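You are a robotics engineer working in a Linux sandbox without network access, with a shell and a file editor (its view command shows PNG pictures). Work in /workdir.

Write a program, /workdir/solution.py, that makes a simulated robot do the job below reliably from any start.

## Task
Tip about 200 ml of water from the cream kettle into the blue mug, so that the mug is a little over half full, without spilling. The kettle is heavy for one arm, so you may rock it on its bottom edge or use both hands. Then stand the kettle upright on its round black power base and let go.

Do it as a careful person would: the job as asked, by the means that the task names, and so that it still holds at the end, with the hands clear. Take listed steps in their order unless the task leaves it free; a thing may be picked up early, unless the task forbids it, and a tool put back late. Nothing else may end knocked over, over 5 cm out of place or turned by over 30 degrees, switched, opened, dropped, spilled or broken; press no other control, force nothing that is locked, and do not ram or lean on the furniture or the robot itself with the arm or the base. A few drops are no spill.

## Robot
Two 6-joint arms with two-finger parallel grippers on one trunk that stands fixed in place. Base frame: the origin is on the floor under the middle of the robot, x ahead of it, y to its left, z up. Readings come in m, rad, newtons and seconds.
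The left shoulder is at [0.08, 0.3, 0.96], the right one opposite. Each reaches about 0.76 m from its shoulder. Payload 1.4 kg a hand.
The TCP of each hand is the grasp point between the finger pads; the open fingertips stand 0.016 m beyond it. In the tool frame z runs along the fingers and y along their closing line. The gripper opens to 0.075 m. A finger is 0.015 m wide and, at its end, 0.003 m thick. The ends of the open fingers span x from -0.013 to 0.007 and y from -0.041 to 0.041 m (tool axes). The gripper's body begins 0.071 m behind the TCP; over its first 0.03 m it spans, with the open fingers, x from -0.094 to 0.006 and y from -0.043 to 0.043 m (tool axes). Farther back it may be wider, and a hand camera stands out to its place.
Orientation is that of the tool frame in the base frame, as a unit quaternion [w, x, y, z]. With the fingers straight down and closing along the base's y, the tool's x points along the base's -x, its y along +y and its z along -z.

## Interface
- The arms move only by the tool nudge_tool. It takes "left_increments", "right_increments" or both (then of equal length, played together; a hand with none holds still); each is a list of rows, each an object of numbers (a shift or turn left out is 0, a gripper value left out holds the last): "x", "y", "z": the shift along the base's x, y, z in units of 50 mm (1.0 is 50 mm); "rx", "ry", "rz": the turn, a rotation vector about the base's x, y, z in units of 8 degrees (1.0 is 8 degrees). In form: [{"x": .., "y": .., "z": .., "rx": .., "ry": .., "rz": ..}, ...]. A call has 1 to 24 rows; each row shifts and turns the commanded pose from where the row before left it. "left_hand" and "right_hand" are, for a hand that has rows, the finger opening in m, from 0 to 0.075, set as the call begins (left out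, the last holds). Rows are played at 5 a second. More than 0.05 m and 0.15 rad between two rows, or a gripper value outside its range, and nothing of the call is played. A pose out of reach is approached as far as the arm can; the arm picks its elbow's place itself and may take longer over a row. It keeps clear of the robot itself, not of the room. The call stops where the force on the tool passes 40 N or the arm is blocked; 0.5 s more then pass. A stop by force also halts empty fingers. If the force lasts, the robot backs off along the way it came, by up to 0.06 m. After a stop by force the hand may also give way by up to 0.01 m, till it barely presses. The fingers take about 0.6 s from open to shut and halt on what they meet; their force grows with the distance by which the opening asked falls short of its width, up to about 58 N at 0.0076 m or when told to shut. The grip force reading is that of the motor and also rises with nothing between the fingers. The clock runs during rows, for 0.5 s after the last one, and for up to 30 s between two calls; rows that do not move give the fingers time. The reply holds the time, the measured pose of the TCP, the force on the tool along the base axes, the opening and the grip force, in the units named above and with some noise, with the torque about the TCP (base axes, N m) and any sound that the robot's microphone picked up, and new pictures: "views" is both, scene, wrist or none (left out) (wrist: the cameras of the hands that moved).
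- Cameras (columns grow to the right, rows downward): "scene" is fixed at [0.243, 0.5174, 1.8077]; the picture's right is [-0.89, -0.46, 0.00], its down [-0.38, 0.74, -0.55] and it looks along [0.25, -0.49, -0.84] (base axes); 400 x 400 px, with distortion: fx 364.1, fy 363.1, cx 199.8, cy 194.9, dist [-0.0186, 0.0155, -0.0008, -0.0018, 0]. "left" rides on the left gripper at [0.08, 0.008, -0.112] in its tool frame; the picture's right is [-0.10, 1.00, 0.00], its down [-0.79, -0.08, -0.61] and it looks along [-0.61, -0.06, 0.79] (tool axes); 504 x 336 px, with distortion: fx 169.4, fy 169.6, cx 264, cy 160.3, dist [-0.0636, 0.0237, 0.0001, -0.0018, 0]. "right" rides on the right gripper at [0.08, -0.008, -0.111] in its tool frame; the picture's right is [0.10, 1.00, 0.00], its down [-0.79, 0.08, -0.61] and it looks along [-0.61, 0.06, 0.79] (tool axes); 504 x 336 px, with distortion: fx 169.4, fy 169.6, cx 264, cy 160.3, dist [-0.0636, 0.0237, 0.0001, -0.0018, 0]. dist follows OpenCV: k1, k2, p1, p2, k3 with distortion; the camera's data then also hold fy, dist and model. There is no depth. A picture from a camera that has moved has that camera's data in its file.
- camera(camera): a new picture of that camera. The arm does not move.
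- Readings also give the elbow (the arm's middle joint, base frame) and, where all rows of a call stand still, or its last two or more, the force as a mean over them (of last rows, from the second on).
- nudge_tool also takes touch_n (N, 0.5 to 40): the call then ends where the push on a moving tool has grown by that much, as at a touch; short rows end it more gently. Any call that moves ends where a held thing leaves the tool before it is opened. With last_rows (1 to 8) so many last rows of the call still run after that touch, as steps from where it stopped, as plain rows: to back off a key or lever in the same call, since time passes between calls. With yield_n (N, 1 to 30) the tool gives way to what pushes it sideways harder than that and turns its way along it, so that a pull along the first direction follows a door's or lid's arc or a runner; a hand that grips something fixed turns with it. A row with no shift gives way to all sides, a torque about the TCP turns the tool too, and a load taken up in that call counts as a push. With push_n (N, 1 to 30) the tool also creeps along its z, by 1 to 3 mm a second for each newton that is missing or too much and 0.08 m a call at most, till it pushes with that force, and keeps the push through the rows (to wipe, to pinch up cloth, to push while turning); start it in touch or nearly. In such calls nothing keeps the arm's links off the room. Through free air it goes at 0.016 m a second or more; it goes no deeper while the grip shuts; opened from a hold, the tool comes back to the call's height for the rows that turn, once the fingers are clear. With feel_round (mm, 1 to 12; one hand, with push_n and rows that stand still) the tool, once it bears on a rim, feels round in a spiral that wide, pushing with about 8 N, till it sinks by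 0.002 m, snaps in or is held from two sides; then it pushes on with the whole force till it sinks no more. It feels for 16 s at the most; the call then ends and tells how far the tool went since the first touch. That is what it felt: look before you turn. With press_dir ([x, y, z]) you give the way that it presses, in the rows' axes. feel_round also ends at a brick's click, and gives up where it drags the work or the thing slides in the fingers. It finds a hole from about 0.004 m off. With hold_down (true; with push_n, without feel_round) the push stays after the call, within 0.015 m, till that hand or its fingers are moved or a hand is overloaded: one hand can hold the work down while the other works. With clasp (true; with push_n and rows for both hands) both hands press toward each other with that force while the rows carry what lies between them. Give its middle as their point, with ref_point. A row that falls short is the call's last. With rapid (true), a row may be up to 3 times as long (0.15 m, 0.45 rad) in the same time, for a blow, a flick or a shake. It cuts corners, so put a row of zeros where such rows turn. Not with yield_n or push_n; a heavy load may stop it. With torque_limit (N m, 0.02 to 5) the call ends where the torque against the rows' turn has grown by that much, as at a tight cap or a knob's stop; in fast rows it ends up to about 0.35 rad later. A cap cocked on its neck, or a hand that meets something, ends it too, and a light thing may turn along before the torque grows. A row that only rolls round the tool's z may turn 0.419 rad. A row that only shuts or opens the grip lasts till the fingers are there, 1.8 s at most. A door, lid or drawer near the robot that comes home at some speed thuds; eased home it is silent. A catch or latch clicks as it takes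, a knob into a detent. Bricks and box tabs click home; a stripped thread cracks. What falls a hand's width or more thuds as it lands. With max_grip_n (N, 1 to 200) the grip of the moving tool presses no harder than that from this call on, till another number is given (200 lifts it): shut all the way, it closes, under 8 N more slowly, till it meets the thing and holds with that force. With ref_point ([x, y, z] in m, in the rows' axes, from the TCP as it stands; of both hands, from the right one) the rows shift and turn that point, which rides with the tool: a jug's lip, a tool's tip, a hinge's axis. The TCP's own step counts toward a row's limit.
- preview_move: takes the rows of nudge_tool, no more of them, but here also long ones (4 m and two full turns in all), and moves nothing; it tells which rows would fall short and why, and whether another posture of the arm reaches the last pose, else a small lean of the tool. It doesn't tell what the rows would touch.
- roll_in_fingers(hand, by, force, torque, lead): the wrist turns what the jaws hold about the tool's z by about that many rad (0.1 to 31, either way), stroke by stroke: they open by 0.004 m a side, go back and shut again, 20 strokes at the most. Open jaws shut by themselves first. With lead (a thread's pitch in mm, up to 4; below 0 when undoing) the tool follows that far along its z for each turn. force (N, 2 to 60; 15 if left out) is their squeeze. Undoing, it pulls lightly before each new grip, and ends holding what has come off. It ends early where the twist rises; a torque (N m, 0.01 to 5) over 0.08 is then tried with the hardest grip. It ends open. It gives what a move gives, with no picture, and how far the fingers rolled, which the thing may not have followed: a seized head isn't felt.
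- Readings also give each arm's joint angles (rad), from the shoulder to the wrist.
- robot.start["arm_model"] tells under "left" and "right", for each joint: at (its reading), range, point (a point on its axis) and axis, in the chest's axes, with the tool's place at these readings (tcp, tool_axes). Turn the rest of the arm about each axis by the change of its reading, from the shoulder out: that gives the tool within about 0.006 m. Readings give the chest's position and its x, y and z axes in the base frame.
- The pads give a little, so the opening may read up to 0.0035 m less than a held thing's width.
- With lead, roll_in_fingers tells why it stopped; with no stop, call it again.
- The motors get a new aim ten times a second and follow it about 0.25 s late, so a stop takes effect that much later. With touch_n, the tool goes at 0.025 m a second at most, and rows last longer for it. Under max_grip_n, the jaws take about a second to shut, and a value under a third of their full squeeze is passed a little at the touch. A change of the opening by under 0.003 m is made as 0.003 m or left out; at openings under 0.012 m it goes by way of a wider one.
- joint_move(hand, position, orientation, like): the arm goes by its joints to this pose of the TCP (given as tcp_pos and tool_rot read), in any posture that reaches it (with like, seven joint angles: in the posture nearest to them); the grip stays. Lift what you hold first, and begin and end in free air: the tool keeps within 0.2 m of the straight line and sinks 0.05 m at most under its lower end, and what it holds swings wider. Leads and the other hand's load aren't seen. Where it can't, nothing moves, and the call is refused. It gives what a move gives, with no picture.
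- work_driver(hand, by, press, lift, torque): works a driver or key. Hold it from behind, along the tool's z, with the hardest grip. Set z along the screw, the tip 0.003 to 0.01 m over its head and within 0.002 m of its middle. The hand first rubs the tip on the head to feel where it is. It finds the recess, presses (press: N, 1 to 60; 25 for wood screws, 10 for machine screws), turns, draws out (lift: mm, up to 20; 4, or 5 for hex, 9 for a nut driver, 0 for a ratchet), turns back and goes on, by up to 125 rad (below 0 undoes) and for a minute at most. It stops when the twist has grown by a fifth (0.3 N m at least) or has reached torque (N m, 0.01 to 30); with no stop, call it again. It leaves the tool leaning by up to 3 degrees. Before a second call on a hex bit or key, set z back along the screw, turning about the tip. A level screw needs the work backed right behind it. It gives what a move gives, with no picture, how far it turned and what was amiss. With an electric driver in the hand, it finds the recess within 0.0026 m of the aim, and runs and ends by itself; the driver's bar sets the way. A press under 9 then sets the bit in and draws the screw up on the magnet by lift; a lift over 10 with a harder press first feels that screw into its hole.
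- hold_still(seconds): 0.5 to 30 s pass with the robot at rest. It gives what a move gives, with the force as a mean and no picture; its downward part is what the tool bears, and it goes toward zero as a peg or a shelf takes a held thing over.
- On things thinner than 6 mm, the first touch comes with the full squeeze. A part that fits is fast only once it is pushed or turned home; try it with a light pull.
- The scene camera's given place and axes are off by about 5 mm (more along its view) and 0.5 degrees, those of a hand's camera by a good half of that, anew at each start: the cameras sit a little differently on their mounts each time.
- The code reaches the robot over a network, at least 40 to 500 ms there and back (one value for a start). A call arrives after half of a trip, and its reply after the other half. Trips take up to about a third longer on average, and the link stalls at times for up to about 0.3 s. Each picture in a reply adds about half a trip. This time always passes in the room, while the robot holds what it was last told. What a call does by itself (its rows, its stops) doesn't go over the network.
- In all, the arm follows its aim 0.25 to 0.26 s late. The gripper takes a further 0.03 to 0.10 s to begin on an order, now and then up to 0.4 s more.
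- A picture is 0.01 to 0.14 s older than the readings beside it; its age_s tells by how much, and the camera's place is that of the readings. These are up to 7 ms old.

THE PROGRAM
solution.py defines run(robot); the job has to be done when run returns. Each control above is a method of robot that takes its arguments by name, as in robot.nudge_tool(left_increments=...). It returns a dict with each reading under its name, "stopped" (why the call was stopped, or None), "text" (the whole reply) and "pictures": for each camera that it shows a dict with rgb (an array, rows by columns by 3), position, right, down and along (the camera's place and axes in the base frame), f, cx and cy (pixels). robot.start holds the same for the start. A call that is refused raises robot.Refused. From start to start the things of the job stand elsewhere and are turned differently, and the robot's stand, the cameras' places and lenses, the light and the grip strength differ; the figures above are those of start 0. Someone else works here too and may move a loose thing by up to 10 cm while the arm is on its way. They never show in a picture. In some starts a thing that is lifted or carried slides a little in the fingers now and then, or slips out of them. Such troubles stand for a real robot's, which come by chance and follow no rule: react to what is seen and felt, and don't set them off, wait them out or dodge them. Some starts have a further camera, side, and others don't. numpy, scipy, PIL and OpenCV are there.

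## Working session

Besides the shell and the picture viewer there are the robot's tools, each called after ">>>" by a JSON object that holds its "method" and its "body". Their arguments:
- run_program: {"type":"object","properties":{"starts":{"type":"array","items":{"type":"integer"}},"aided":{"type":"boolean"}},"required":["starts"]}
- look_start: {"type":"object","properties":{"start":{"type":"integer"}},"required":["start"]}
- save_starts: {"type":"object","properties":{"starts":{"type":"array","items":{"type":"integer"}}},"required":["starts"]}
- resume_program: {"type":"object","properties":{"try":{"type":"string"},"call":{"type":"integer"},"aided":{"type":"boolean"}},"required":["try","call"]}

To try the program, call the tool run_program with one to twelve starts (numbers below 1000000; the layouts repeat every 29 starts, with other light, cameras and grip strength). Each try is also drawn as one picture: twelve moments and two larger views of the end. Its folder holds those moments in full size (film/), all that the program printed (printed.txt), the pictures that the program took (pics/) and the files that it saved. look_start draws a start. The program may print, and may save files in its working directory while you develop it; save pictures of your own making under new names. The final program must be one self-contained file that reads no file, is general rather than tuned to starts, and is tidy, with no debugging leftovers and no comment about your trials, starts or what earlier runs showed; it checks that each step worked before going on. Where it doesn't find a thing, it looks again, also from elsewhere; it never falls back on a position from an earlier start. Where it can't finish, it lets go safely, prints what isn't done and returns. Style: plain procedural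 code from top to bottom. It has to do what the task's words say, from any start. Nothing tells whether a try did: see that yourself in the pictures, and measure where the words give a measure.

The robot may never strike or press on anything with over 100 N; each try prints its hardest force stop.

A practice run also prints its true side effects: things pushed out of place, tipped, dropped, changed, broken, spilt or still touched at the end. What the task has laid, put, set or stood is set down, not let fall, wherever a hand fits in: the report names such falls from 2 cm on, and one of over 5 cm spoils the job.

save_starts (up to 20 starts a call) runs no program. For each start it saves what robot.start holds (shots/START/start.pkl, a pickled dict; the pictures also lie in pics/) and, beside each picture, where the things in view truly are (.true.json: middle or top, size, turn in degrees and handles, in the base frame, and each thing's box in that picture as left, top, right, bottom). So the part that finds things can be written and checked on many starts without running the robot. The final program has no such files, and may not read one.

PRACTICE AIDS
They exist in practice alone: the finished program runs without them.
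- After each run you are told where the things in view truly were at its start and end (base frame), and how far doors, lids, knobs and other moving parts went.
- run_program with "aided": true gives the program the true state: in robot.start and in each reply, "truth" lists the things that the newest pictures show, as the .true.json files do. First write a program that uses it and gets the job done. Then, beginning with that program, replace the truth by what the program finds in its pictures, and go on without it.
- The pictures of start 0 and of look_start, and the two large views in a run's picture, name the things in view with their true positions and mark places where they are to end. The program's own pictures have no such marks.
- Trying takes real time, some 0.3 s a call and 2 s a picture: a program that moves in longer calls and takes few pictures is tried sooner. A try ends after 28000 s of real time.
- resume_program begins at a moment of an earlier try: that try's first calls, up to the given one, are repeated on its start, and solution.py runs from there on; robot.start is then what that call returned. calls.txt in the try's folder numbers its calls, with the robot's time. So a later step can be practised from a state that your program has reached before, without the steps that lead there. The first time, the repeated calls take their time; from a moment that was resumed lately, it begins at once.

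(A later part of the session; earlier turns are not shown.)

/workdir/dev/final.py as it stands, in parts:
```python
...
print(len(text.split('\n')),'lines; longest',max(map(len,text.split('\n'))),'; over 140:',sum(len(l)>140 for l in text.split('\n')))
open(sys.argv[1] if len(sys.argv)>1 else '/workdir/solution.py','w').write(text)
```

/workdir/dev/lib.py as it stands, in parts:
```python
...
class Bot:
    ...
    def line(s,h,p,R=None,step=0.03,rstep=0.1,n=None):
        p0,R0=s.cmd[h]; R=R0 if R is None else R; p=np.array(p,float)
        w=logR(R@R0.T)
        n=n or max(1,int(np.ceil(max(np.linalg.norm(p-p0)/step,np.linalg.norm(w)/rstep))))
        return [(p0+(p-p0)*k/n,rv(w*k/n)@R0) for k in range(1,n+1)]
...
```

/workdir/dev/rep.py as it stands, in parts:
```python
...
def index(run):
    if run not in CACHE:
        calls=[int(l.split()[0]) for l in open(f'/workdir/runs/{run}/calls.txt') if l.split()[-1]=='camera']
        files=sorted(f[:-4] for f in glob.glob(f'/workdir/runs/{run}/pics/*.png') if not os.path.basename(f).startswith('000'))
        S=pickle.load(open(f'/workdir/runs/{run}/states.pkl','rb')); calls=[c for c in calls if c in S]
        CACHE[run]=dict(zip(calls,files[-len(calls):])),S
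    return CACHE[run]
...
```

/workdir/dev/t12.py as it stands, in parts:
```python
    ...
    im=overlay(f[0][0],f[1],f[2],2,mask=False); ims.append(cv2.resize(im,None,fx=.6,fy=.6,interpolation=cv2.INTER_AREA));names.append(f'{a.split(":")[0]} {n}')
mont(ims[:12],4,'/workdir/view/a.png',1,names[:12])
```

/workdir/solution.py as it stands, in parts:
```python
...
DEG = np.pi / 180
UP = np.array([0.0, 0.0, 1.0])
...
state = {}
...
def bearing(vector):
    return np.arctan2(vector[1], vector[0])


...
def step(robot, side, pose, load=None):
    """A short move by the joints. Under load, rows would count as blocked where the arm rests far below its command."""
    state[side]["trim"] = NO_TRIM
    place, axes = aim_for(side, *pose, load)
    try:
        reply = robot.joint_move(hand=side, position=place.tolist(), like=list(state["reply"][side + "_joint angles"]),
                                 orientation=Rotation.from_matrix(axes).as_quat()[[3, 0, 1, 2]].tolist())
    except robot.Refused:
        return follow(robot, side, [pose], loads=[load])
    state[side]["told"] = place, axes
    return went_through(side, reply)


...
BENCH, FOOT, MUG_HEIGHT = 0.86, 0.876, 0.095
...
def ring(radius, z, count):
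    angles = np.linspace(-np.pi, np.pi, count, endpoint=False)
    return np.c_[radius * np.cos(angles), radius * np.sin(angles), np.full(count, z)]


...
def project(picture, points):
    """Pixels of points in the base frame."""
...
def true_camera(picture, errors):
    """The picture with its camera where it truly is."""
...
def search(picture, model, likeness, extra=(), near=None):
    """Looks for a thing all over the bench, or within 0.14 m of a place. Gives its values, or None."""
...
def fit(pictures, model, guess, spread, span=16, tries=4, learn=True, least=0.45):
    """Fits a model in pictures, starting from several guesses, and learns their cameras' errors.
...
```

View /workdir/view/b.png

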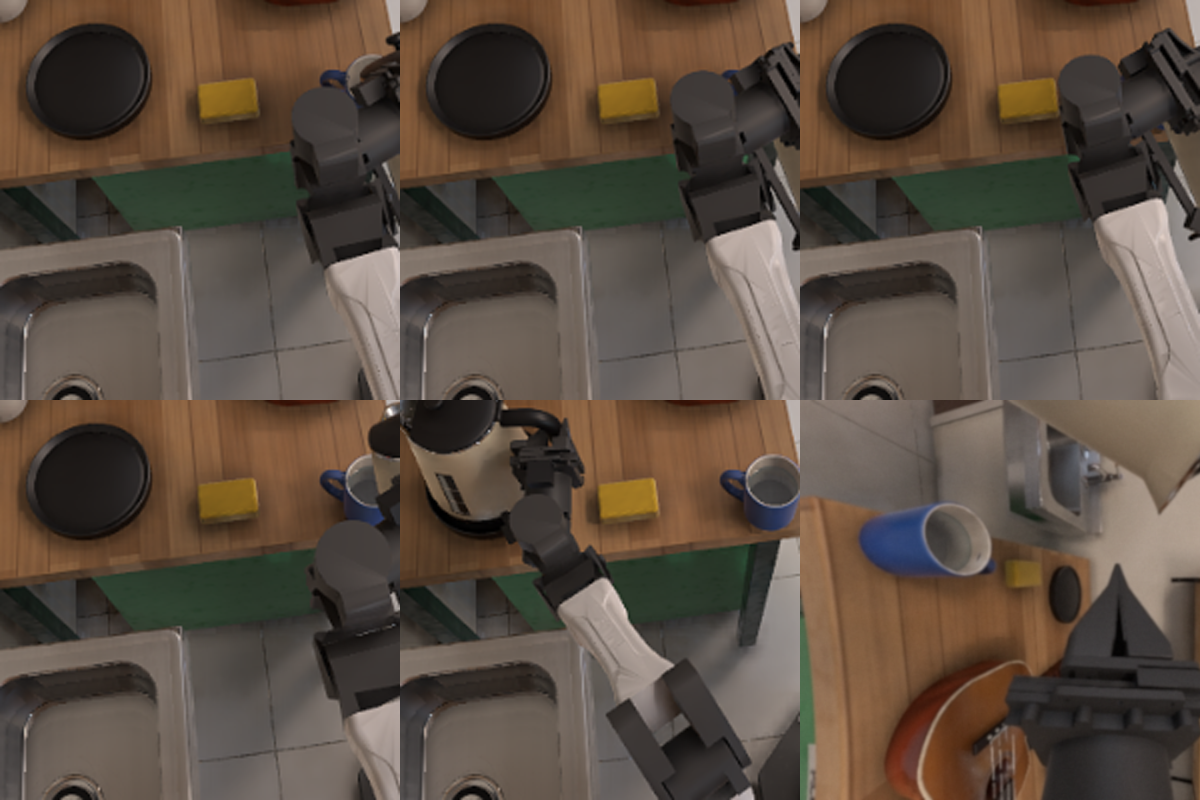

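```bash
cd /workdir && cat > dev/level.py <<'EOF'
# level.py RUN [starts]: the mug after the pour, and its far inner wall unrolled with a mm scale
import sys,glob,json,os,re,warnings
warnings.simplefilter('ignore')
exec(open('/workdir/solution.py').read())
def load(f):
    p=json.load(open(f[:-4]+'.json')); p['rgb']=cv2.imread(f)[...,::-1].copy(); cam=f.split('_')[-1][:-4]
    p={k:np.array(v,float) if k in('position','right','down','along') else v for k,v in p.items()}
    rgb=cv2.GaussianBlur(p['rgb'].astype(np.float32),(0,0),0.7); light=cv2.GaussianBlur(rgb.mean(2),(0,0),12)+30
    p['layers']=np.dstack([rgb.mean(2)/light,(rgb[...,0]-rgb[...,2])/light,np.ones(light.shape)]).astype(np.float32)
    p['camera'],p['joints']=cam,None
    return p
tiles=[]
runs=sorted(glob.glob(f'/workdir/runs/{sys.argv[1]}_start*'))
if sys.argv[2:]: runs=[r for r in runs if r.split('start')[-1] in sys.argv[2:]]
for run in runs:
    fs=sorted(glob.glob(run+'/pics/*.png')); num=lambda f:int(os.path.basename(f).split('_')[0]); cam=lambda f:f.split('_')[-1][:-4]
    trip=[fs[i:i+3] for i in range(len(fs)-2) if cam(fs[i]) in('left','right') and cam(fs[i])==cam(fs[i+1])==cam(fs[i+2]) and num(fs[i+2])-num(fs[i])==2]
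    if not trip: print(run,'no level pictures'); continue
    state.update(errors=np.zeros(48),doubt=np.diag(np.tile(np.r_[np.zeros(6),np.full(3,3*DEG),.012,.012,.012],4)**2))
    last=[f for f in fs if cam(f)=='scene'][-1]
    mug=search(load(last),standing_mug,mug_likeness)
    if mug is None: mug=search(load([f for f in fs if cam(f)=='scene'][1]),standing_mug,mug_likeness)
    pics=[load(f) for f in trip[-1]]; p=pics[0]
    m=fit([p],standing_mug,mug,[.002,.002,.1],50,12)
    if m is None: print(run,'no fit'); m=mug
    rgb=np.mean([q['rgb'] for q in pics],0).astype(np.float32); c=true_camera(p,state['errors']); foot=np.r_[m[:2],BENCH]; eye=c['position']-foot
    hs=np.arange(0.1,0.0199,-0.00025); ang=np.linspace(-70,70,220)*DEG+bearing(-eye)
    pts=0.035*np.c_[np.cos(ang),np.sin(ang),0*ang][None]+hs[:,None,None]*UP
    uv=project(c,foot+pts).astype(np.float32); w=cv2.remap(rgb,uv[...,0],uv[...,1],cv2.INTER_CUBIC)
    lo,hi=np.percentile(w[40:220,50:170],[1,99]); w=np.clip((w-lo)/(hi-lo)*190+35,0,255).astype(np.uint8)[...,::-1].copy()
    w=cv2.copyMakeBorder(w,0,0,36,0,cv2.BORDER_CONSTANT)
    for h in range(30,100,5):
        y=int((100-h)*4); cv2.line(w,(26 if h%10==0 else 31,y),(40,y),(0,255,255),1)
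        if h%10==0: cv2.putText(w,str(h),(2,y+5),0,0.5,(0,255,255),1)
    u=project(c,np.r_[m[:2],0.945]+ring(0.06,0,8)); mid=u.mean(0); r=int(np.abs(u-mid).max())
    cr=cv2.getRectSubPix(rgb,(2*r,2*r),tuple(map(float,mid))); cr=np.clip(cr*210/np.percentile(cr,99),0,255).astype(np.uint8)[...,::-1]
    cr=cv2.resize(cr,(256,190+66),interpolation=cv2.INTER_CUBIC)
    said=re.findall(r'(seen|reckoned) to stand (\d+)',open(run+'/printed.txt').read())
    cv2.putText(cr,run.split('start')[-1],(4,16),0,0.6,(0,255,255),2); print(run[-12:],said)
    tiles.append(np.vstack([cr,w]))
while len(tiles)%5: tiles.append(0*tiles[0])
cv2.imwrite('/workdir/view/a.png',np.vstack([np.hstack(tiles[i:i+5]) for i in range(0,len(tiles),5)]))
EOF
python dev/level.py 073
```

```text
073_start200 [('seen', '64')]
073_start201 [('seen', '61')]
073_start202 [('seen', '62')]
073_start203 [('seen', '56')]
073_start204 [('seen', '67')]
073_start205 [('seen', '57')]
073_start206 [('seen', '61')]
073_start207 [('seen', '57')]
073_start208 [('seen', '61')]
073_start209 [('reckoned', '61')]
```

View /workdir/view/a.png

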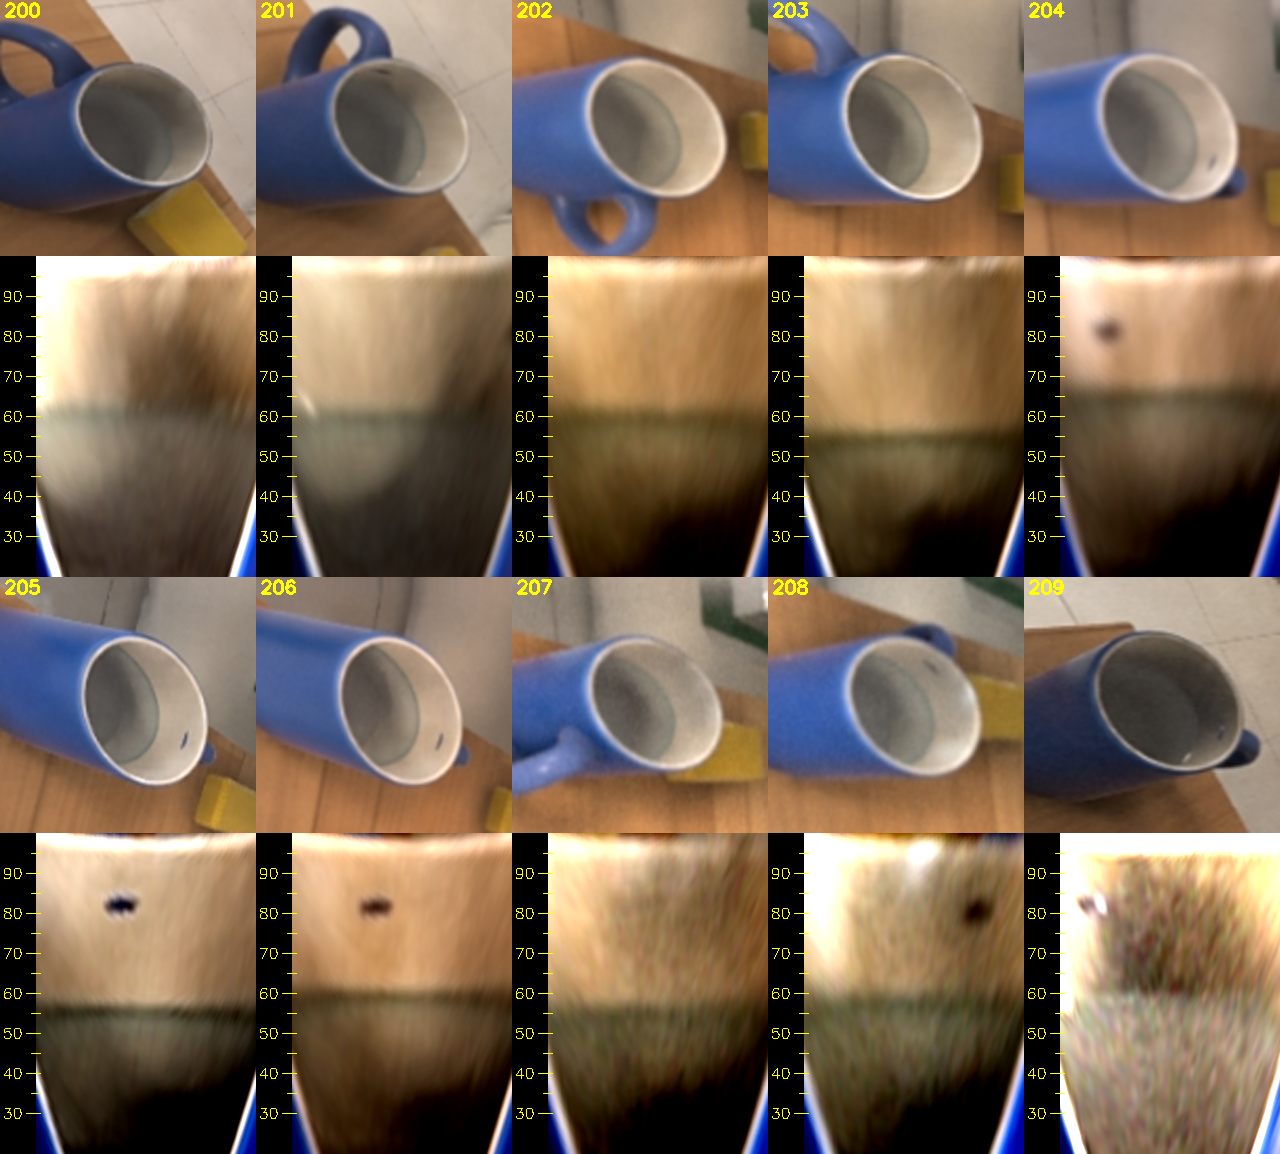

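>>> {"method": "run_program", "body": {"starts": [210,211,212,213,214,215,216,217,218,219]}}

```text
start 210: the program ran to its end; ended at 358 s after 212 calls; force stops 0; side effects: none; picture: runs/074_start210/film.png
truly, at the start (base frame, m): kettle middle [0.794, 0.139, 0.974], turned -45.0 degrees; mug middle [0.447, -0.04, 0.907], turned -128.0 degrees; kettle base middle [0.772, 0.161, 0.871], turned -45.0 degrees; ukulele middle [0.779, -0.339, 0.894], turned -137.0 degrees; cleaning sponge middle [0.587, 0.064, 0.875]; tap head middle [0.585, 0.585, 1.009], turned to 0.0 degrees (shut 0.0, open 85.0); ukulele a string middle [0.757, -0.342, 0.929], slid to -0.0 (shut 0.0, open 0.003); ukulele e string middle [0.765, -0.334, 0.929], slid to -0.0 (shut 0.0, open 0.003); ukulele c string middle [0.774, -0.326, 0.929], slid to -0.0 (shut 0.0, open 0.003); ukulele g string middle [0.782, -0.318, 0.929], slid to -0.0 (shut 0.0, open 0.003); kettle switch middle [0.743, 0.054, 0.898], turned to 0.0 degrees (shut 0.0, open 14.0); picks drawer middle [0.748, -0.171, 0.66], slid to 0.0 (shut 0.0, open 0.35); bench tuner middle [0.82, -0.17, 0.87], turned -45.0 degrees; kettle lid middle [0.775, 0.159, 1.075], turned to -0.0 degrees (shut 0.0, open 82.0)
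truly, at the end (base frame, m): kettle middle [0.751, 0.144, 0.974], turned -135.0 degrees; mug middle [0.447, -0.04, 0.907], turned -128.0 degrees; kettle base middle [0.772, 0.161, 0.871], turned -45.0 degrees; tap head middle [0.585, 0.585, 1.009], turned to 0.0 degrees (shut 0.0, open 85.0)
truly, parts that move: tap head turns from 0 (shut) to 85 (open) degrees: 0 at the start, 0 to 0 on the way, 0 at the end; ukulele a string slides from 0 (shut) to 3 (open) mm: -0 at the start, -0 to -0 on the way, -0 at the end; ukulele e string slides from 0 (shut) to 3 (open) mm: -0 at the start, -0 to -0 on the way, -0 at the end; ukulele c string slides from 0 (shut) to 3 (open) mm: -0 at the start, -0 to -0 on the way, -0 at the end; ukulele g string slides from 0 (shut) to 3 (open) mm: -0 at the start, -0 to -0 on the way, -0 at the end; kettle switch turns from 0 (shut) to 14 (open) degrees: 0 at the start, 0 to 0 on the way, 0 at the end; picks drawer slides from 0 (shut) to 350 (open) mm: 0 at the start, 0 to 0 on the way, 0 at the end; kettle lid turns from 0 (shut) to 82 (open) degrees: -0 at the start, -0 to 0.3 on the way, -0 at the end
Done: the kettle is on its base, and the water is seen to stand 59 mm high in the mug.

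start 211: the program ran to its end; ended at 376 s after 218 calls; force stops 0; side effects: none; picture: runs/074_start211/film.png
truly, at the start (base frame, m): kettle middle [0.794, 0.139, 0.974], turned -45.0 degrees; mug middle [0.452, -0.105, 0.907], turned -144.0 degrees; kettle base middle [0.772, 0.161, 0.871], turned -45.0 degrees; ukulele middle [0.779, -0.339, 0.894], turned -137.0 degrees; cleaning sponge middle [0.587, 0.064, 0.875]; ukulele a string middle [0.757, -0.342, 0.929], slid to -0.0 (shut 0.0, open 0.003); tap head middle [0.585, 0.585, 1.009], turned to 0.0 degrees (shut 0.0, open 85.0); ukulele e string middle [0.765, -0.334, 0.929], slid to -0.0 (shut 0.0, open 0.003); ukulele c string middle [0.774, -0.326, 0.929], slid to -0.0 (shut 0.0, open 0.003); ukulele g string middle [0.782, -0.318, 0.929], slid to -0.0 (shut 0.0, open 0.003); kettle switch middle [0.743, 0.054, 0.898], turned to 0.0 degrees (shut 0.0, open 14.0); picks drawer middle [0.748, -0.171, 0.66], slid to 0.0 (shut 0.0, open 0.35); bench tuner middle [0.82, -0.17, 0.87], turned -45.0 degrees; kettle lid middle [0.775, 0.159, 1.075], turned to -0.0 degrees (shut 0.0, open 82.0)
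truly, at the end (base frame, m): kettle middle [0.747, 0.138, 0.974], turned -131.0 degrees; mug middle [0.452, -0.105, 0.907], turned -144.0 degrees; kettle base middle [0.772, 0.161, 0.871], turned -45.0 degrees; tap head middle [0.585, 0.585, 1.009], turned to 0.0 degrees (shut 0.0, open 85.0)
truly, parts that move: ukulele a string slides from 0 (shut) to 3 (open) mm: -0 at the start, -0 to -0 on the way, -0 at the end; tap head turns from 0 (shut) to 85 (open) degrees: 0 at the start, 0 to 0 on the way, 0 at the end; ukulele e string slides from 0 (shut) to 3 (open) mm: -0 at the start, -0 to -0 on the way, -0 at the end; ukulele c string slides from 0 (shut) to 3 (open) mm: -0 at the start, -0 to -0 on the way, -0 at the end; ukulele g string slides from 0 (shut) to 3 (open) mm: -0 at the start, -0 to -0 on the way, -0 at the end; kettle switch turns from 0 (shut) to 14 (open) degrees: 0 at the start, 0 to 0 on the way, 0 at the end; picks drawer slides from 0 (shut) to 350 (open) mm: 0 at the start, 0 to 0 on the way, 0 at the end; kettle lid turns from 0 (shut) to 82 (open) degrees: -0 at the start, -0 to 0.9 on the way, -0 at the end
Done: the kettle is on its base, and the water is seen to stand 62 mm high in the mug.

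start 212: the program ran to its end; ended at 403 s after 237 calls; force stops 0; side effects: none; picture: runs/074_start212/film.png
truly, at the start (base frame, m): kettle middle [0.794, 0.068, 0.974], turned -45.0 degrees; mug middle [0.527, -0.162, 0.907], turned -30.0 degrees; kettle base middle [0.772, 0.091, 0.871], turned -45.0 degrees; ukulele middle [0.779, -0.41, 0.894], turned -137.0 degrees; cleaning sponge middle [0.587, -0.007, 0.875]; plug middle [0.511, 0.61, 0.886], turned -45.0 degrees; tap head middle [0.585, 0.514, 1.009], turned to 0.0 degrees (shut 0.0, open 85.0); ukulele a string middle [0.757, -0.412, 0.929], slid to -0.0 (shut 0.0, open 0.003); ukulele e string middle [0.765, -0.404, 0.929], slid to -0.0 (shut 0.0, open 0.003); ukulele c string middle [0.774, -0.397, 0.929], slid to -0.0 (shut 0.0, open 0.003); ukulele g string middle [0.782, -0.389, 0.929], slid to -0.0 (shut 0.0, open 0.003); picks drawer middle [0.748, -0.242, 0.66], slid to 0.0 (shut 0.0, open 0.35); bench tuner middle [0.82, -0.24, 0.87], turned -45.0 degrees; kettle switch middle [0.743, -0.017, 0.898], turned to 0.0 degrees (shut 0.0, open 14.0)
truly, at the end (base frame, m): kettle middle [0.751, 0.073, 0.974], turned -141.0 degrees; mug middle [0.527, -0.162, 0.907], turned -30.0 degrees; kettle base middle [0.773, 0.091, 0.871], turned -45.0 degrees; tap head middle [0.585, 0.514, 1.009], turned to 0.0 degrees (shut 0.0, open 85.0); plug middle [0.511, 0.61, 0.886], turned -45.0 degrees
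truly, parts that move: tap head turns from 0 (shut) to 85 (open) degrees: 0 at the start, 0 to 0 on the way, 0 at the end; ukulele a string slides from 0 (shut) to 3 (open) mm: -0 at the start, -0 to -0 on the way, -0 at the end; ukulele e string slides from 0 (shut) to 3 (open) mm: -0 at the start, -0 to -0 on the way, -0 at the end; ukulele c string slides from 0 (shut) to 3 (open) mm: -0 at the start, -0 to -0 on the way, -0 at the end; ukulele g string slides from 0 (shut) to 3 (open) mm: -0 at the start, -0 to -0 on the way, -0 at the end; picks drawer slides from 0 (shut) to 350 (open) mm: 0 at the start, 0 to 0 on the way, 0 at the end; kettle switch turns from 0 (shut) to 14 (open) degrees: 0 at the start, 0 to 0 on the way, 0 at the end; room light switch rocker turns from -7 (shut) to 7 (open) degrees: 7 at the start, 7 to 7 on the way, 7 at the end
Done: the kettle is on its base, and the water is seen to stand 63 mm high in the mug.

start 213: the program ran to its end; ended at 311 s after 187 calls; force stops 0; side effects: none; picture: runs/074_start213/film.png
truly, at the start (base frame, m): kettle middle [0.76, -0.013, 0.974], turned -90.0 degrees; mug middle [0.448, 0.079, 0.907], turned -61.0 degrees; kettle base middle [0.76, 0.018, 0.871], turned -90.0 degrees; bench tuner power key middle [0.564, -0.296, 0.882], slid to -0.0 (shut 0.0, open 0.002); bench tuner middle [0.56, -0.25, 0.87], turned -90.0 degrees; ukulele g string middle [0.428, -0.328, 0.929], slid to -0.0 (shut 0.0, open 0.003); ukulele c string middle [0.417, -0.328, 0.929], slid to -0.0 (shut 0.0, open 0.003); ukulele e string middle [0.405, -0.327, 0.929], slid to -0.0 (shut 0.0, open 0.003); ukulele a string middle [0.394, -0.327, 0.929], slid to -0.0 (shut 0.0, open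 0.003); ukulele middle [0.41, -0.341, 0.894], turned 178.0 degrees; metronome tempo knob middle [0.622, -0.26, 0.896], turned to 135.0 degrees (shut 0.0, open 270.0); metronome run knob middle [0.622, -0.2, 0.896], turned to 0.0 degrees (shut 0.0, open 90.0); metronome rod middle [0.641, -0.23, 0.99], turned to -0.0 degrees (shut -30.0, open 30.0); parts scale tare key middle [0.64, -0.455, 0.884], slid to -0.0 (shut 0.0, open 0.002); metronome middle [0.678, -0.23, 0.965], turned -90.0 degrees; foam windscreen middle [0.54, -0.53, 0.889]
truly, at the end (base frame, m): kettle middle [0.738, 0.003, 0.974], turned -143.0 degrees; mug middle [0.448, 0.079, 0.907], turned -61.0 degrees; kettle base middle [0.76, 0.018, 0.871], turned -90.0 degrees; ukulele a string middle [0.394, -0.327, 0.929], slid to -0.0 (shut 0.0, open 0.003); ukulele a peg middle [0.362, -0.527, 0.898], turned to 0.0 degrees (shut -180.0, open 180.0); ukulele e string middle [0.405, -0.327, 0.929], slid to -0.0 (shut 0.0, open 0.003); ukulele c string middle [0.417, -0.328, 0.929], slid to -0.0 (shut 0.0, open 0.003); ukulele e peg middle [0.36, -0.563, 0.898], turned to 0.0 degrees (shut -180.0, open 180.0); ukulele g string middle [0.428, -0.328, 0.929], slid to -0.0 (shut 0.0, open 0.003); ukulele g peg middle [0.446, -0.53, 0.898], turned to -0.0 degrees (shut -180.0, open 180.0); ukulele c peg middle [0.445, -0.566, 0.898], turned to -0.0 degrees (shut -180.0, open 180.0); ukulele middle [0.41, -0.341, 0.894], turned 178.0 degrees; foam windscreen middle [0.54, -0.53, 0.889]; hand microphone middle [0.39, -0.729, 0.884], turned 95.0 degrees; bench tuner power key middle [0.564, -0.296, 0.882], slid to -0.0 (shut 0.0, open 0.002); hand microphone middle [0.49, -0.719, 0.884], turned 88.0 degrees
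truly, parts that move: bench tuner power key slides from 0 (shut) to 2 (open) mm: -0 at the start, -0 to -0 on the way, -0 at the end; ukulele g string slides from 0 (shut) to 3 (open) mm: -0 at the start, -0 to -0 on the way, -0 at the end; ukulele c string slides from 0 (shut) to 3 (open) mm: -0 at the start, -0 to -0 on the way, -0 at the end; ukulele e string slides from 0 (shut) to 3 (open) mm: -0 at the start, -0 to -0 on the way, -0 at the end; ukulele a string slides from 0 (shut) to 3 (open) mm: -0 at the start, -0 to -0 on the way, -0 at the end; metronome tempo knob turns from 0 (shut) to 270 (open) degrees: 135 at the start, 135 to 135 on the way, 135 at the end; metronome run knob turns from 0 (shut) to 90 (open) degrees: 0 at the start, 0 to 0 on the way, 0 at the end; metronome rod turns from -30 (shut) to 30 (open) degrees: -0 at the start, -0 to -0 on the way, -0 at the end
Done: the kettle is on its base, and the water is seen to stand 62 mm high in the mug.

start 214: the program ran to its end; ended at 343 s after 193 calls; force stops 0; side effects: none; picture: runs/074_start214/film.png
truly, at the start (base frame, m): kettle middle [0.81, 0.087, 0.974], turned -90.0 degrees; mug middle [0.41, 0.196, 0.907], turned -120.0 degrees; kettle base middle [0.81, 0.118, 0.871], turned -90.0 degrees; cleaning sponge middle [0.61, 0.18, 0.875]; ukulele a string middle [0.444, -0.227, 0.929], slid to -0.0 (shut 0.0, open 0.003); ukulele a peg middle [0.412, -0.427, 0.898], turned to 0.0 degrees (shut -180.0, open 180.0); ukulele e string middle [0.455, -0.227, 0.929], slid to -0.0 (shut 0.0, open 0.003); ukulele c string middle [0.467, -0.228, 0.929], slid to -0.0 (shut 0.0, open 0.003); ukulele g string middle [0.478, -0.228, 0.929], slid to -0.0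 (shut 0.0, open 0.003); ukulele e peg middle [0.41, -0.463, 0.898], turned to 0.0 degrees (shut -180.0, open 180.0); ukulele middle [0.46, -0.241, 0.894], turned 178.0 degrees; foam windscreen middle [0.59, -0.43, 0.889]; kettle switch middle [0.713, 0.063, 0.898], turned to 0.0 degrees (shut 0.0, open 14.0); hand microphone middle [0.44, -0.629, 0.884], turned 95.0 degrees; bench tuner middle [0.61, -0.15, 0.87], turned -90.0 degrees; hand microphone middle [0.54, -0.619, 0.884], turned 88.0 degrees
truly, at the end (base frame, m): kettle middle [0.784, 0.095, 0.974], turned -136.0 degrees; mug middle [0.41, 0.196, 0.907], turned -120.0 degrees; kettle base middle [0.807, 0.114, 0.871], turned -94.0 degrees; ukulele e peg middle [0.41, -0.463, 0.898], turned to 0.0 degrees (shut -180.0, open 180.0); ukulele a peg middle [0.412, -0.427, 0.898], turned to 0.0 degrees (shut -180.0, open 180.0); hand microphone middle [0.44, -0.629, 0.884], turned 95.0 degrees; ukulele a string middle [0.444, -0.227, 0.929], slid to -0.0 (shut 0.0, open 0.003); ukulele e string middle [0.455, -0.227, 0.929], slid to -0.0 (shut 0.0, open 0.003); ukulele c string middle [0.467, -0.228, 0.929], slid to -0.0 (shut 0.0, open 0.003); ukulele g string middle [0.478, -0.228, 0.929], slid to -0.0 (shut 0.0, open 0.003); hand microphone middle [0.54, -0.619, 0.884], turned 88.0 degrees; foam windscreen middle [0.59, -0.43, 0.889]
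truly, parts that move: ukulele a string slides from 0 (shut) to 3 (open) mm: -0 at the start, -0 to -0 on the way, -0 at the end; ukulele a peg turns from -180 (shut) to 180 (open) degrees: 0 at the start, 0 to 0 on the way, 0 at the end; ukulele e string slides from 0 (shut) to 3 (open) mm: -0 at the start, -0 to -0 on the way, -0 at the end; ukulele c string slides from 0 (shut) to 3 (open) mm: -0 at the start, -0 to -0 on the way, -0 at the end; ukulele g string slides from 0 (shut) to 3 (open) mm: -0 at the start, -0 to -0 on the way, -0 at the end; ukulele e peg turns from -180 (shut) to 180 (open) degrees: 0 at the start, 0 to 0 on the way, 0 at the end; kettle switch turns from 0 (shut) to 14 (open) degrees: 0 at the start, 0 to 0 on the way, 0 at the end; kettle lid turns from 0 (shut) to 82 (open) degrees: -0 at the start, -0 to 0.2 on the way, -0 at the end
Done: the kettle is on its base, and the water is seen to stand 67 mm high in the mug.

start 215: the program ran to its end; ended at 498 s after 286 calls; force stops 0; side effects: none; picture: runs/074_start215/film.png
truly, at the start (base frame, m): kettle middle [0.794, 0.068, 0.974], turned -45.0 degrees; mug middle [0.549, -0.146, 0.907], turned -36.0 degrees; kettle base middle [0.772, 0.091, 0.871], turned -45.0 degrees; ukulele middle [0.779, -0.41, 0.894], turned -137.0 degrees; cleaning sponge middle [0.587, -0.007, 0.875]; plug middle [0.511, 0.61, 0.886], turned -45.0 degrees; tap head middle [0.585, 0.514, 1.009], turned to 0.0 degrees (shut 0.0, open 85.0); ukulele a string middle [0.757, -0.412, 0.929], slid to -0.0 (shut 0.0, open 0.003); ukulele e string middle [0.765, -0.404, 0.929], slid to -0.0 (shut 0.0, open 0.003); ukulele c string middle [0.774, -0.397, 0.929], slid to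 -0.0 (shut 0.0, open 0.003); ukulele g string middle [0.782, -0.389, 0.929], slid to -0.0 (shut 0.0, open 0.003); picks drawer middle [0.748, -0.242, 0.66], slid to 0.0 (shut 0.0, open 0.35); bench tuner middle [0.82, -0.24, 0.87], turned -45.0 degrees; kettle switch middle [0.743, -0.017, 0.898], turned to 0.0 degrees (shut 0.0, open 14.0)
truly, at the end (base frame, m): kettle middle [0.749, 0.076, 0.974], turned -141.0 degrees; mug middle [0.549, -0.146, 0.907], turned -36.0 degrees; kettle base middle [0.773, 0.092, 0.871], turned -46.0 degrees; room light switch rocker middle [0.414, 0.768, 1.243], turned to 7.0 degrees (shut -7.0, open 7.0)
truly, parts that move: tap head turns from 0 (shut) to 85 (open) degrees: 0 at the start, 0 to 0 on the way, 0 at the end; ukulele a string slides from 0 (shut) to 3 (open) mm: -0 at the start, -0 to -0 on the way, -0 at the end; ukulele e string slides from 0 (shut) to 3 (open) mm: -0 at the start, -0 to -0 on the way, -0 at the end; ukulele c string slides from 0 (shut) to 3 (open) mm: -0 at the start, -0 to -0 on the way, -0 at the end; ukulele g string slides from 0 (shut) to 3 (open) mm: -0 at the start, -0 to -0 on the way, -0 at the end; picks drawer slides from 0 (shut) to 350 (open) mm: 0 at the start, 0 to 0 on the way, 0 at the end; kettle switch turns from 0 (shut) to 14 (open) degrees: 0 at the start, 0 to 0 on the way, 0 at the end; room light switch rocker turns from -7 (shut) to 7 (open) degrees: 7 at the start, 7 to 7 on the way, 7 at the end
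Done: the kettle is on its base, and the water is seen to stand 62 mm high in the mug.

start 216: the program ran to its end; ended at 297 s after 175 calls; force stops 0; side effects: none; picture: runs/074_start216/film.png
truly, at the start (base frame, m): kettle middle [0.76, 0.087, 0.974], turned -90.0 degrees; mug middle [0.383, 0.16, 0.907], turned -128.0 degrees; kettle base middle [0.76, 0.118, 0.871], turned -90.0 degrees; ukulele a string middle [0.394, -0.227, 0.929], slid to -0.0 (shut 0.0, open 0.003); ukulele e string middle [0.405, -0.227, 0.929], slid to -0.0 (shut 0.0, open 0.003); ukulele a peg middle [0.362, -0.427, 0.898], turned to 0.0 degrees (shut -180.0, open 180.0); ukulele c string middle [0.417, -0.228, 0.929], slid to -0.0 (shut 0.0, open 0.003); ukulele g string middle [0.428, -0.228, 0.929], slid to -0.0 (shut 0.0, open 0.003); ukulele e peg middle [0.36, -0.463, 0.898], turned to 0.0 degrees (shut -180.0, open 180.0); cleaning sponge middle [0.56, 0.18, 0.875]; ukulele middle [0.41, -0.241, 0.894], turned 178.0 degrees; foam windscreen middle [0.54, -0.43, 0.889]; bench tuner power key middle [0.564, -0.196, 0.882], slid to -0.0 (shut 0.0, open 0.002); bench tuner middle [0.56, -0.15, 0.87], turned -90.0 degrees; hand microphone middle [0.39, -0.629, 0.884], turned 95.0 degrees; parts scale tare key middle [0.64, -0.355, 0.884], slid to -0.0 (shut 0.0, open 0.002)
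truly, at the end (base frame, m): kettle middle [0.74, 0.1, 0.974], turned -139.0 degrees; mug middle [0.383, 0.16, 0.907], turned -128.0 degrees; kettle base middle [0.76, 0.118, 0.871], turned -90.0 degrees; ukulele e peg middle [0.36, -0.463, 0.898], turned to 0.0 degrees (shut -180.0, open 180.0); ukulele a peg middle [0.362, -0.427, 0.898], turned to 0.0 degrees (shut -180.0, open 180.0); ukulele c peg middle [0.445, -0.466, 0.898], turned to -0.0 degrees (shut -180.0, open 180.0); ukulele g peg middle [0.446, -0.43, 0.898], turned to -0.0 degrees (shut -180.0, open 180.0); hand microphone middle [0.39, -0.629, 0.884], turned 95.0 degrees; ukulele a string middle [0.394, -0.227, 0.929], slid to -0.0 (shut 0.0, open 0.003); ukulele e string middle [0.405, -0.227, 0.929], slid to -0.0 (shut 0.0, open 0.003); ukulele c string middle [0.417, -0.228, 0.929], slid to -0.0 (shut 0.0, open 0.003); ukulele g string middle [0.428, -0.228, 0.929], slid to -0.0 (shut 0.0, open 0.003); foam windscreen middle [0.54, -0.43, 0.889]; hand microphone middle [0.49, -0.619, 0.884], turned 88.0 degrees; ukulele middle [0.41, -0.241, 0.894], turned 178.0 degrees; parts scale tare key middle [0.64, -0.355, 0.884], slid to -0.0 (shut 0.0, open 0.002)
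truly, parts that move: ukulele a string slides from 0 (shut) to 3 (open) mm: -0 at the start, -0 to -0 on the way, -0 at the end; ukulele e string slides from 0 (shut) to 3 (open) mm: -0 at the start, -0 to -0 on the way, -0 at the end; ukulele a peg turns from -180 (shut) to 180 (open) degrees: 0 at the start, 0 to 0 on the way, 0 at the end; ukulele c string slides from 0 (shut) to 3 (open) mm: -0 at the start, -0 to -0 on the way, -0 at the end; ukulele g string slides from 0 (shut) to 3 (open) mm: -0 at the start, -0 to -0 on the way, -0 at the end; ukulele e peg turns from -180 (shut) to 180 (open) degrees: 0 at the start, 0 to 0 on the way, 0 at the end; bench tuner power key slides from 0 (shut) to 2 (open) mm: -0 at the start, -0 to -0 on the way, -0 at the end; parts scale tare key slides from 0 (shut) to 2 (open) mm: -0 at the start, -0 to -0 on the way, -0 at the end
Done: the kettle is on its base, and the water is seen to stand 57 mm high in the mug.

start 217: the program ran to its end; ended at 300 s after 190 calls; force stops 0; side effects: none; picture: runs/074_start217/film.png
truly, at the start (base frame, m): kettle middle [0.76, 0.037, 0.974], turned -90.0 degrees; mug middle [0.411, 0.117, 0.907], turned -51.0 degrees; kettle base middle [0.76, 0.068, 0.871], turned -90.0 degrees; ukulele g string middle [0.428, -0.278, 0.929], slid to -0.0 (shut 0.0, open 0.003); bench tuner power key middle [0.564, -0.246, 0.882], slid to -0.0 (shut 0.0, open 0.002); ukulele c string middle [0.417, -0.278, 0.929], slid to -0.0 (shut 0.0, open 0.003); ukulele e string middle [0.405, -0.277, 0.929], slid to -0.0 (shut 0.0, open 0.003); ukulele a string middle [0.394, -0.277, 0.929], slid to -0.0 (shut 0.0, open 0.003); bench tuner middle [0.56, -0.2, 0.87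], turned -90.0 degrees; metronome tempo knob middle [0.622, -0.21, 0.896], turned to 135.0 degrees (shut 0.0, open 270.0); ukulele middle [0.41, -0.291, 0.894], turned 178.0 degrees; foam windscreen middle [0.54, -0.48, 0.889]; ukulele g peg middle [0.446, -0.48, 0.898], turned to -0.0 degrees (shut -180.0, open 180.0); metronome run knob middle [0.622, -0.15, 0.896], turned to 0.0 degrees (shut 0.0, open 90.0); metronome rod middle [0.641, -0.18, 0.99], turned to -0.0 degrees (shut -30.0, open 30.0); ukulele c peg middle [0.445, -0.516, 0.898], turned to -0.0 degrees (shut -180.0, open 180.0)
truly, at the end (base frame, m): kettle middle [0.737, 0.047, 0.974], turned -141.0 degrees; mug middle [0.411, 0.117, 0.907], turned -51.0 degrees; kettle base middle [0.76, 0.068, 0.871], turned -90.0 degrees; ukulele a peg middle [0.362, -0.477, 0.898], turned to 0.0 degrees (shut -180.0, open 180.0); ukulele e peg middle [0.36, -0.513, 0.898], turned to 0.0 degrees (shut -180.0, open 180.0); ukulele g peg middle [0.446, -0.48, 0.898], turned to -0.0 degrees (shut -180.0, open 180.0); ukulele a string middle [0.394, -0.277, 0.929], slid to -0.0 (shut 0.0, open 0.003); ukulele c peg middle [0.445, -0.516, 0.898], turned to -0.0 degrees (shut -180.0, open 180.0); ukulele e string middle [0.405, -0.277, 0.929], slid to -0.0 (shut 0.0, open 0.003); ukulele c string middle [0.417, -0.278, 0.929], slid to -0.0 (shut 0.0, open 0.003); ukulele g string middle [0.428, -0.278, 0.929], slid to -0.0 (shut 0.0, open 0.003); hand microphone middle [0.39, -0.679, 0.884], turned 95.0 degrees; foam windscreen middle [0.54, -0.48, 0.889]; hand microphone middle [0.49, -0.669, 0.884], turned 88.0 degrees; ukulele middle [0.41, -0.291, 0.894], turned 178.0 degrees; bench tuner power key middle [0.564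, -0.246, 0.882], slid to -0.0 (shut 0.0, open 0.002)
truly, parts that move: ukulele g string slides from 0 (shut) to 3 (open) mm: -0 at the start, -0 to -0 on the way, -0 at the end; bench tuner power key slides from 0 (shut) to 2 (open) mm: -0 at the start, -0 to -0 on the way, -0 at the end; ukulele c string slides from 0 (shut) to 3 (open) mm: -0 at the start, -0 to -0 on the way, -0 at the end; ukulele e string slides from 0 (shut) to 3 (open) mm: -0 at the start, -0 to -0 on the way, -0 at the end; ukulele a string slides from 0 (shut) to 3 (open) mm: -0 at the start, -0 to -0 on the way, -0 at the end; metronome tempo knob turns from 0 (shut) to 270 (open) degrees: 135 at the start, 135 to 135 on the way, 135 at the end; ukulele g peg turns from -180 (shut) to 180 (open) degrees: -0 at the start, -0 to -0 on the way, -0 at the end; metronome run knob turns from 0 (shut) to 90 (open) degrees: 0 at the start, 0 to 0 on the way, 0 at the end
Done: the kettle is on its base, and the water is reckoned to stand 59 mm high in the mug.

start 218: the program ran to its end; ended at 323 s after 188 calls; force stops 0; side effects: none; picture: runs/074_start218/film.png
truly, at the start (base frame, m): kettle middle [0.76, 0.037, 0.974], turned -90.0 degrees; mug middle [0.416, 0.097, 0.907], turned -55.0 degrees; kettle base middle [0.76, 0.068, 0.871], turned -90.0 degrees; ukulele g string middle [0.428, -0.278, 0.929], slid to -0.0 (shut 0.0, open 0.003); bench tuner power key middle [0.564, -0.246, 0.882], slid to -0.0 (shut 0.0, open 0.002); ukulele c string middle [0.417, -0.278, 0.929], slid to -0.0 (shut 0.0, open 0.003); ukulele e string middle [0.405, -0.277, 0.929], slid to -0.0 (shut 0.0, open 0.003); ukulele a string middle [0.394, -0.277, 0.929],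 slid to -0.0 (shut 0.0, open 0.003); bench tuner middle [0.56, -0.2, 0.87], turned -90.0 degrees; metronome tempo knob middle [0.622, -0.21, 0.896], turned to 135.0 degrees (shut 0.0, open 270.0); ukulele middle [0.41, -0.291, 0.894], turned 178.0 degrees; foam windscreen middle [0.54, -0.48, 0.889]; ukulele g peg middle [0.446, -0.48, 0.898], turned to -0.0 degrees (shut -180.0, open 180.0); metronome run knob middle [0.622, -0.15, 0.896], turned to 0.0 degrees (shut 0.0, open 90.0); metronome rod middle [0.641, -0.18, 0.99], turned to -0.0 degrees (shut -30.0, open 30.0); ukulele c peg middle [0.445, -0.516, 0.898], turned to -0.0 degrees (shut -180.0, open 180.0)
truly, at the end (base frame, m): kettle middle [0.739, 0.049, 0.974], turned -142.0 degrees; mug middle [0.416, 0.097, 0.907], turned -55.0 degrees; kettle base middle [0.761, 0.068, 0.871], turned -90.0 degrees; ukulele a peg middle [0.362, -0.477, 0.898], turned to 0.0 degrees (shut -180.0, open 180.0); ukulele e peg middle [0.36, -0.513, 0.898], turned to 0.0 degrees (shut -180.0, open 180.0); ukulele g peg middle [0.446, -0.48, 0.898], turned to -0.0 degrees (shut -180.0, open 180.0); ukulele c peg middle [0.445, -0.516, 0.898], turned to -0.0 degrees (shut -180.0, open 180.0); ukulele a string middle [0.394, -0.277, 0.929], slid to -0.0 (shut 0.0, open 0.003); ukulele e string middle [0.405, -0.277, 0.929], slid to -0.0 (shut 0.0, open 0.003); ukulele c string middle [0.417, -0.278, 0.929], slid to -0.0 (shut 0.0, open 0.003); ukulele g string middle [0.428, -0.278, 0.929], slid to -0.0 (shut 0.0, open 0.003); hand microphone middle [0.39, -0.679, 0.884], turned 95.0 degrees; foam windscreen middle [0.54, -0.48, 0.889]; hand microphone middle [0.49, -0.669, 0.884], turned 88.0 degrees; ukulele middle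 [0.41, -0.291, 0.894], turned 178.0 degrees; bench tuner power key middle [0.564, -0.246, 0.882], slid to -0.0 (shut 0.0, open 0.002)
truly, parts that move: ukulele g string slides from 0 (shut) to 3 (open) mm: -0 at the start, -0 to -0 on the way, -0 at the end; bench tuner power key slides from 0 (shut) to 2 (open) mm: -0 at the start, -0 to -0 on the way, -0 at the end; ukulele c string slides from 0 (shut) to 3 (open) mm: -0 at the start, -0 to -0 on the way, -0 at the end; ukulele e string slides from 0 (shut) to 3 (open) mm: -0 at the start, -0 to -0 on the way, -0 at the end; ukulele a string slides from 0 (shut) to 3 (open) mm: -0 at the start, -0 to -0 on the way, -0 at the end; metronome tempo knob turns from 0 (shut) to 270 (open) degrees: 135 at the start, 135 to 135 on the way, 135 at the end; ukulele g peg turns from -180 (shut) to 180 (open) degrees: -0 at the start, -0 to -0 on the way, -0 at the end; metronome run knob turns from 0 (shut) to 90 (open) degrees: 0 at the start, 0 to 0 on the way, 0 at the end
Done: the kettle is on its base, and the water is seen to stand 61 mm high in the mug.

start 219: the program ran to its end; ended at 671 s after 287 calls; force stops 0; side effects: kettle base was pushed out of place; picture: runs/074_start219/film.png
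truly, at the start (base frame, m): kettle middle [0.794, 0.068, 0.974], turned -45.0 degrees; mug middle [0.499, -0.136, 0.907], turned -122.0 degrees; kettle base middle [0.772, 0.091, 0.871], turned -45.0 degrees; ukulele middle [0.779, -0.41, 0.894], turned -137.0 degrees; cleaning sponge middle [0.587, -0.007, 0.875]; plug middle [0.511, 0.61, 0.886], turned -45.0 degrees; tap head middle [0.585, 0.514, 1.009], turned to 0.0 degrees (shut 0.0, open 85.0); ukulele a string middle [0.757, -0.412, 0.929], slid to -0.0 (shut 0.0, open 0.003); ukulele e string middle [0.765, -0.404, 0.929], slid to -0.0 (shut 0.0, open 0.003); ukulele c string middle [0.774, -0.397, 0.929], slid to -0.0 (shut 0.0, open 0.003); ukulele g string middle [0.782, -0.389, 0.929], slid to -0.0 (shut 0.0, open 0.003); picks drawer middle [0.748, -0.242, 0.66], slid to 0.0 (shut 0.0, open 0.35); bench tuner middle [0.82, -0.24, 0.87], turned -45.0 degrees; kettle switch middle [0.743, -0.017, 0.898], turned to 0.0 degrees (shut 0.0, open 14.0)
truly, at the end (base frame, m): kettle middle [0.709, 0.015, 0.967], turned -168.0 degrees; mug middle [0.499, -0.136, 0.907], turned -122.0 degrees; kettle base middle [0.832, 0.114, 0.871], turned -12.0 degrees; tap head middle [0.585, 0.514, 1.009], turned to 0.0 degrees (shut 0.0, open 85.0); room light switch rocker middle [0.414, 0.768, 1.243], turned to 7.0 degrees (shut -7.0, open 7.0); plug middle [0.511, 0.61, 0.886], turned -45.0 degrees; ukulele middle [0.779, -0.41, 0.894], turned -137.0 degrees
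truly, parts that move: tap head turns from 0 (shut) to 85 (open) degrees: 0 at the start, 0 to 0 on the way, 0 at the end; ukulele a string slides from 0 (shut) to 3 (open) mm: -0 at the start, -0 to -0 on the way, -0 at the end; ukulele e string slides from 0 (shut) to 3 (open) mm: -0 at the start, -0 to -0 on the way, -0 at the end; ukulele c string slides from 0 (shut) to 3 (open) mm: -0 at the start, -0 to -0 on the way, -0 at the end; ukulele g string slides from 0 (shut) to 3 (open) mm: -0 at the start, -0 to -0 on the way, -0 at the end; picks drawer slides from 0 (shut) to 350 (open) mm: 0 at the start, 0 to 0 on the way, 0 at the end; kettle switch turns from 0 (shut) to 14 (open) degrees: 0 at the start, 0 to 0 on the way, -0 at the end; room light switch rocker turns from -7 (shut) to 7 (open) degrees: 7 at the start, 7 to 7 on the way, 7 at the end
Not done: the mug hasn't got its 200 ml of water.
Not done: the kettle wasn't seen to stand squarely on its base.
```

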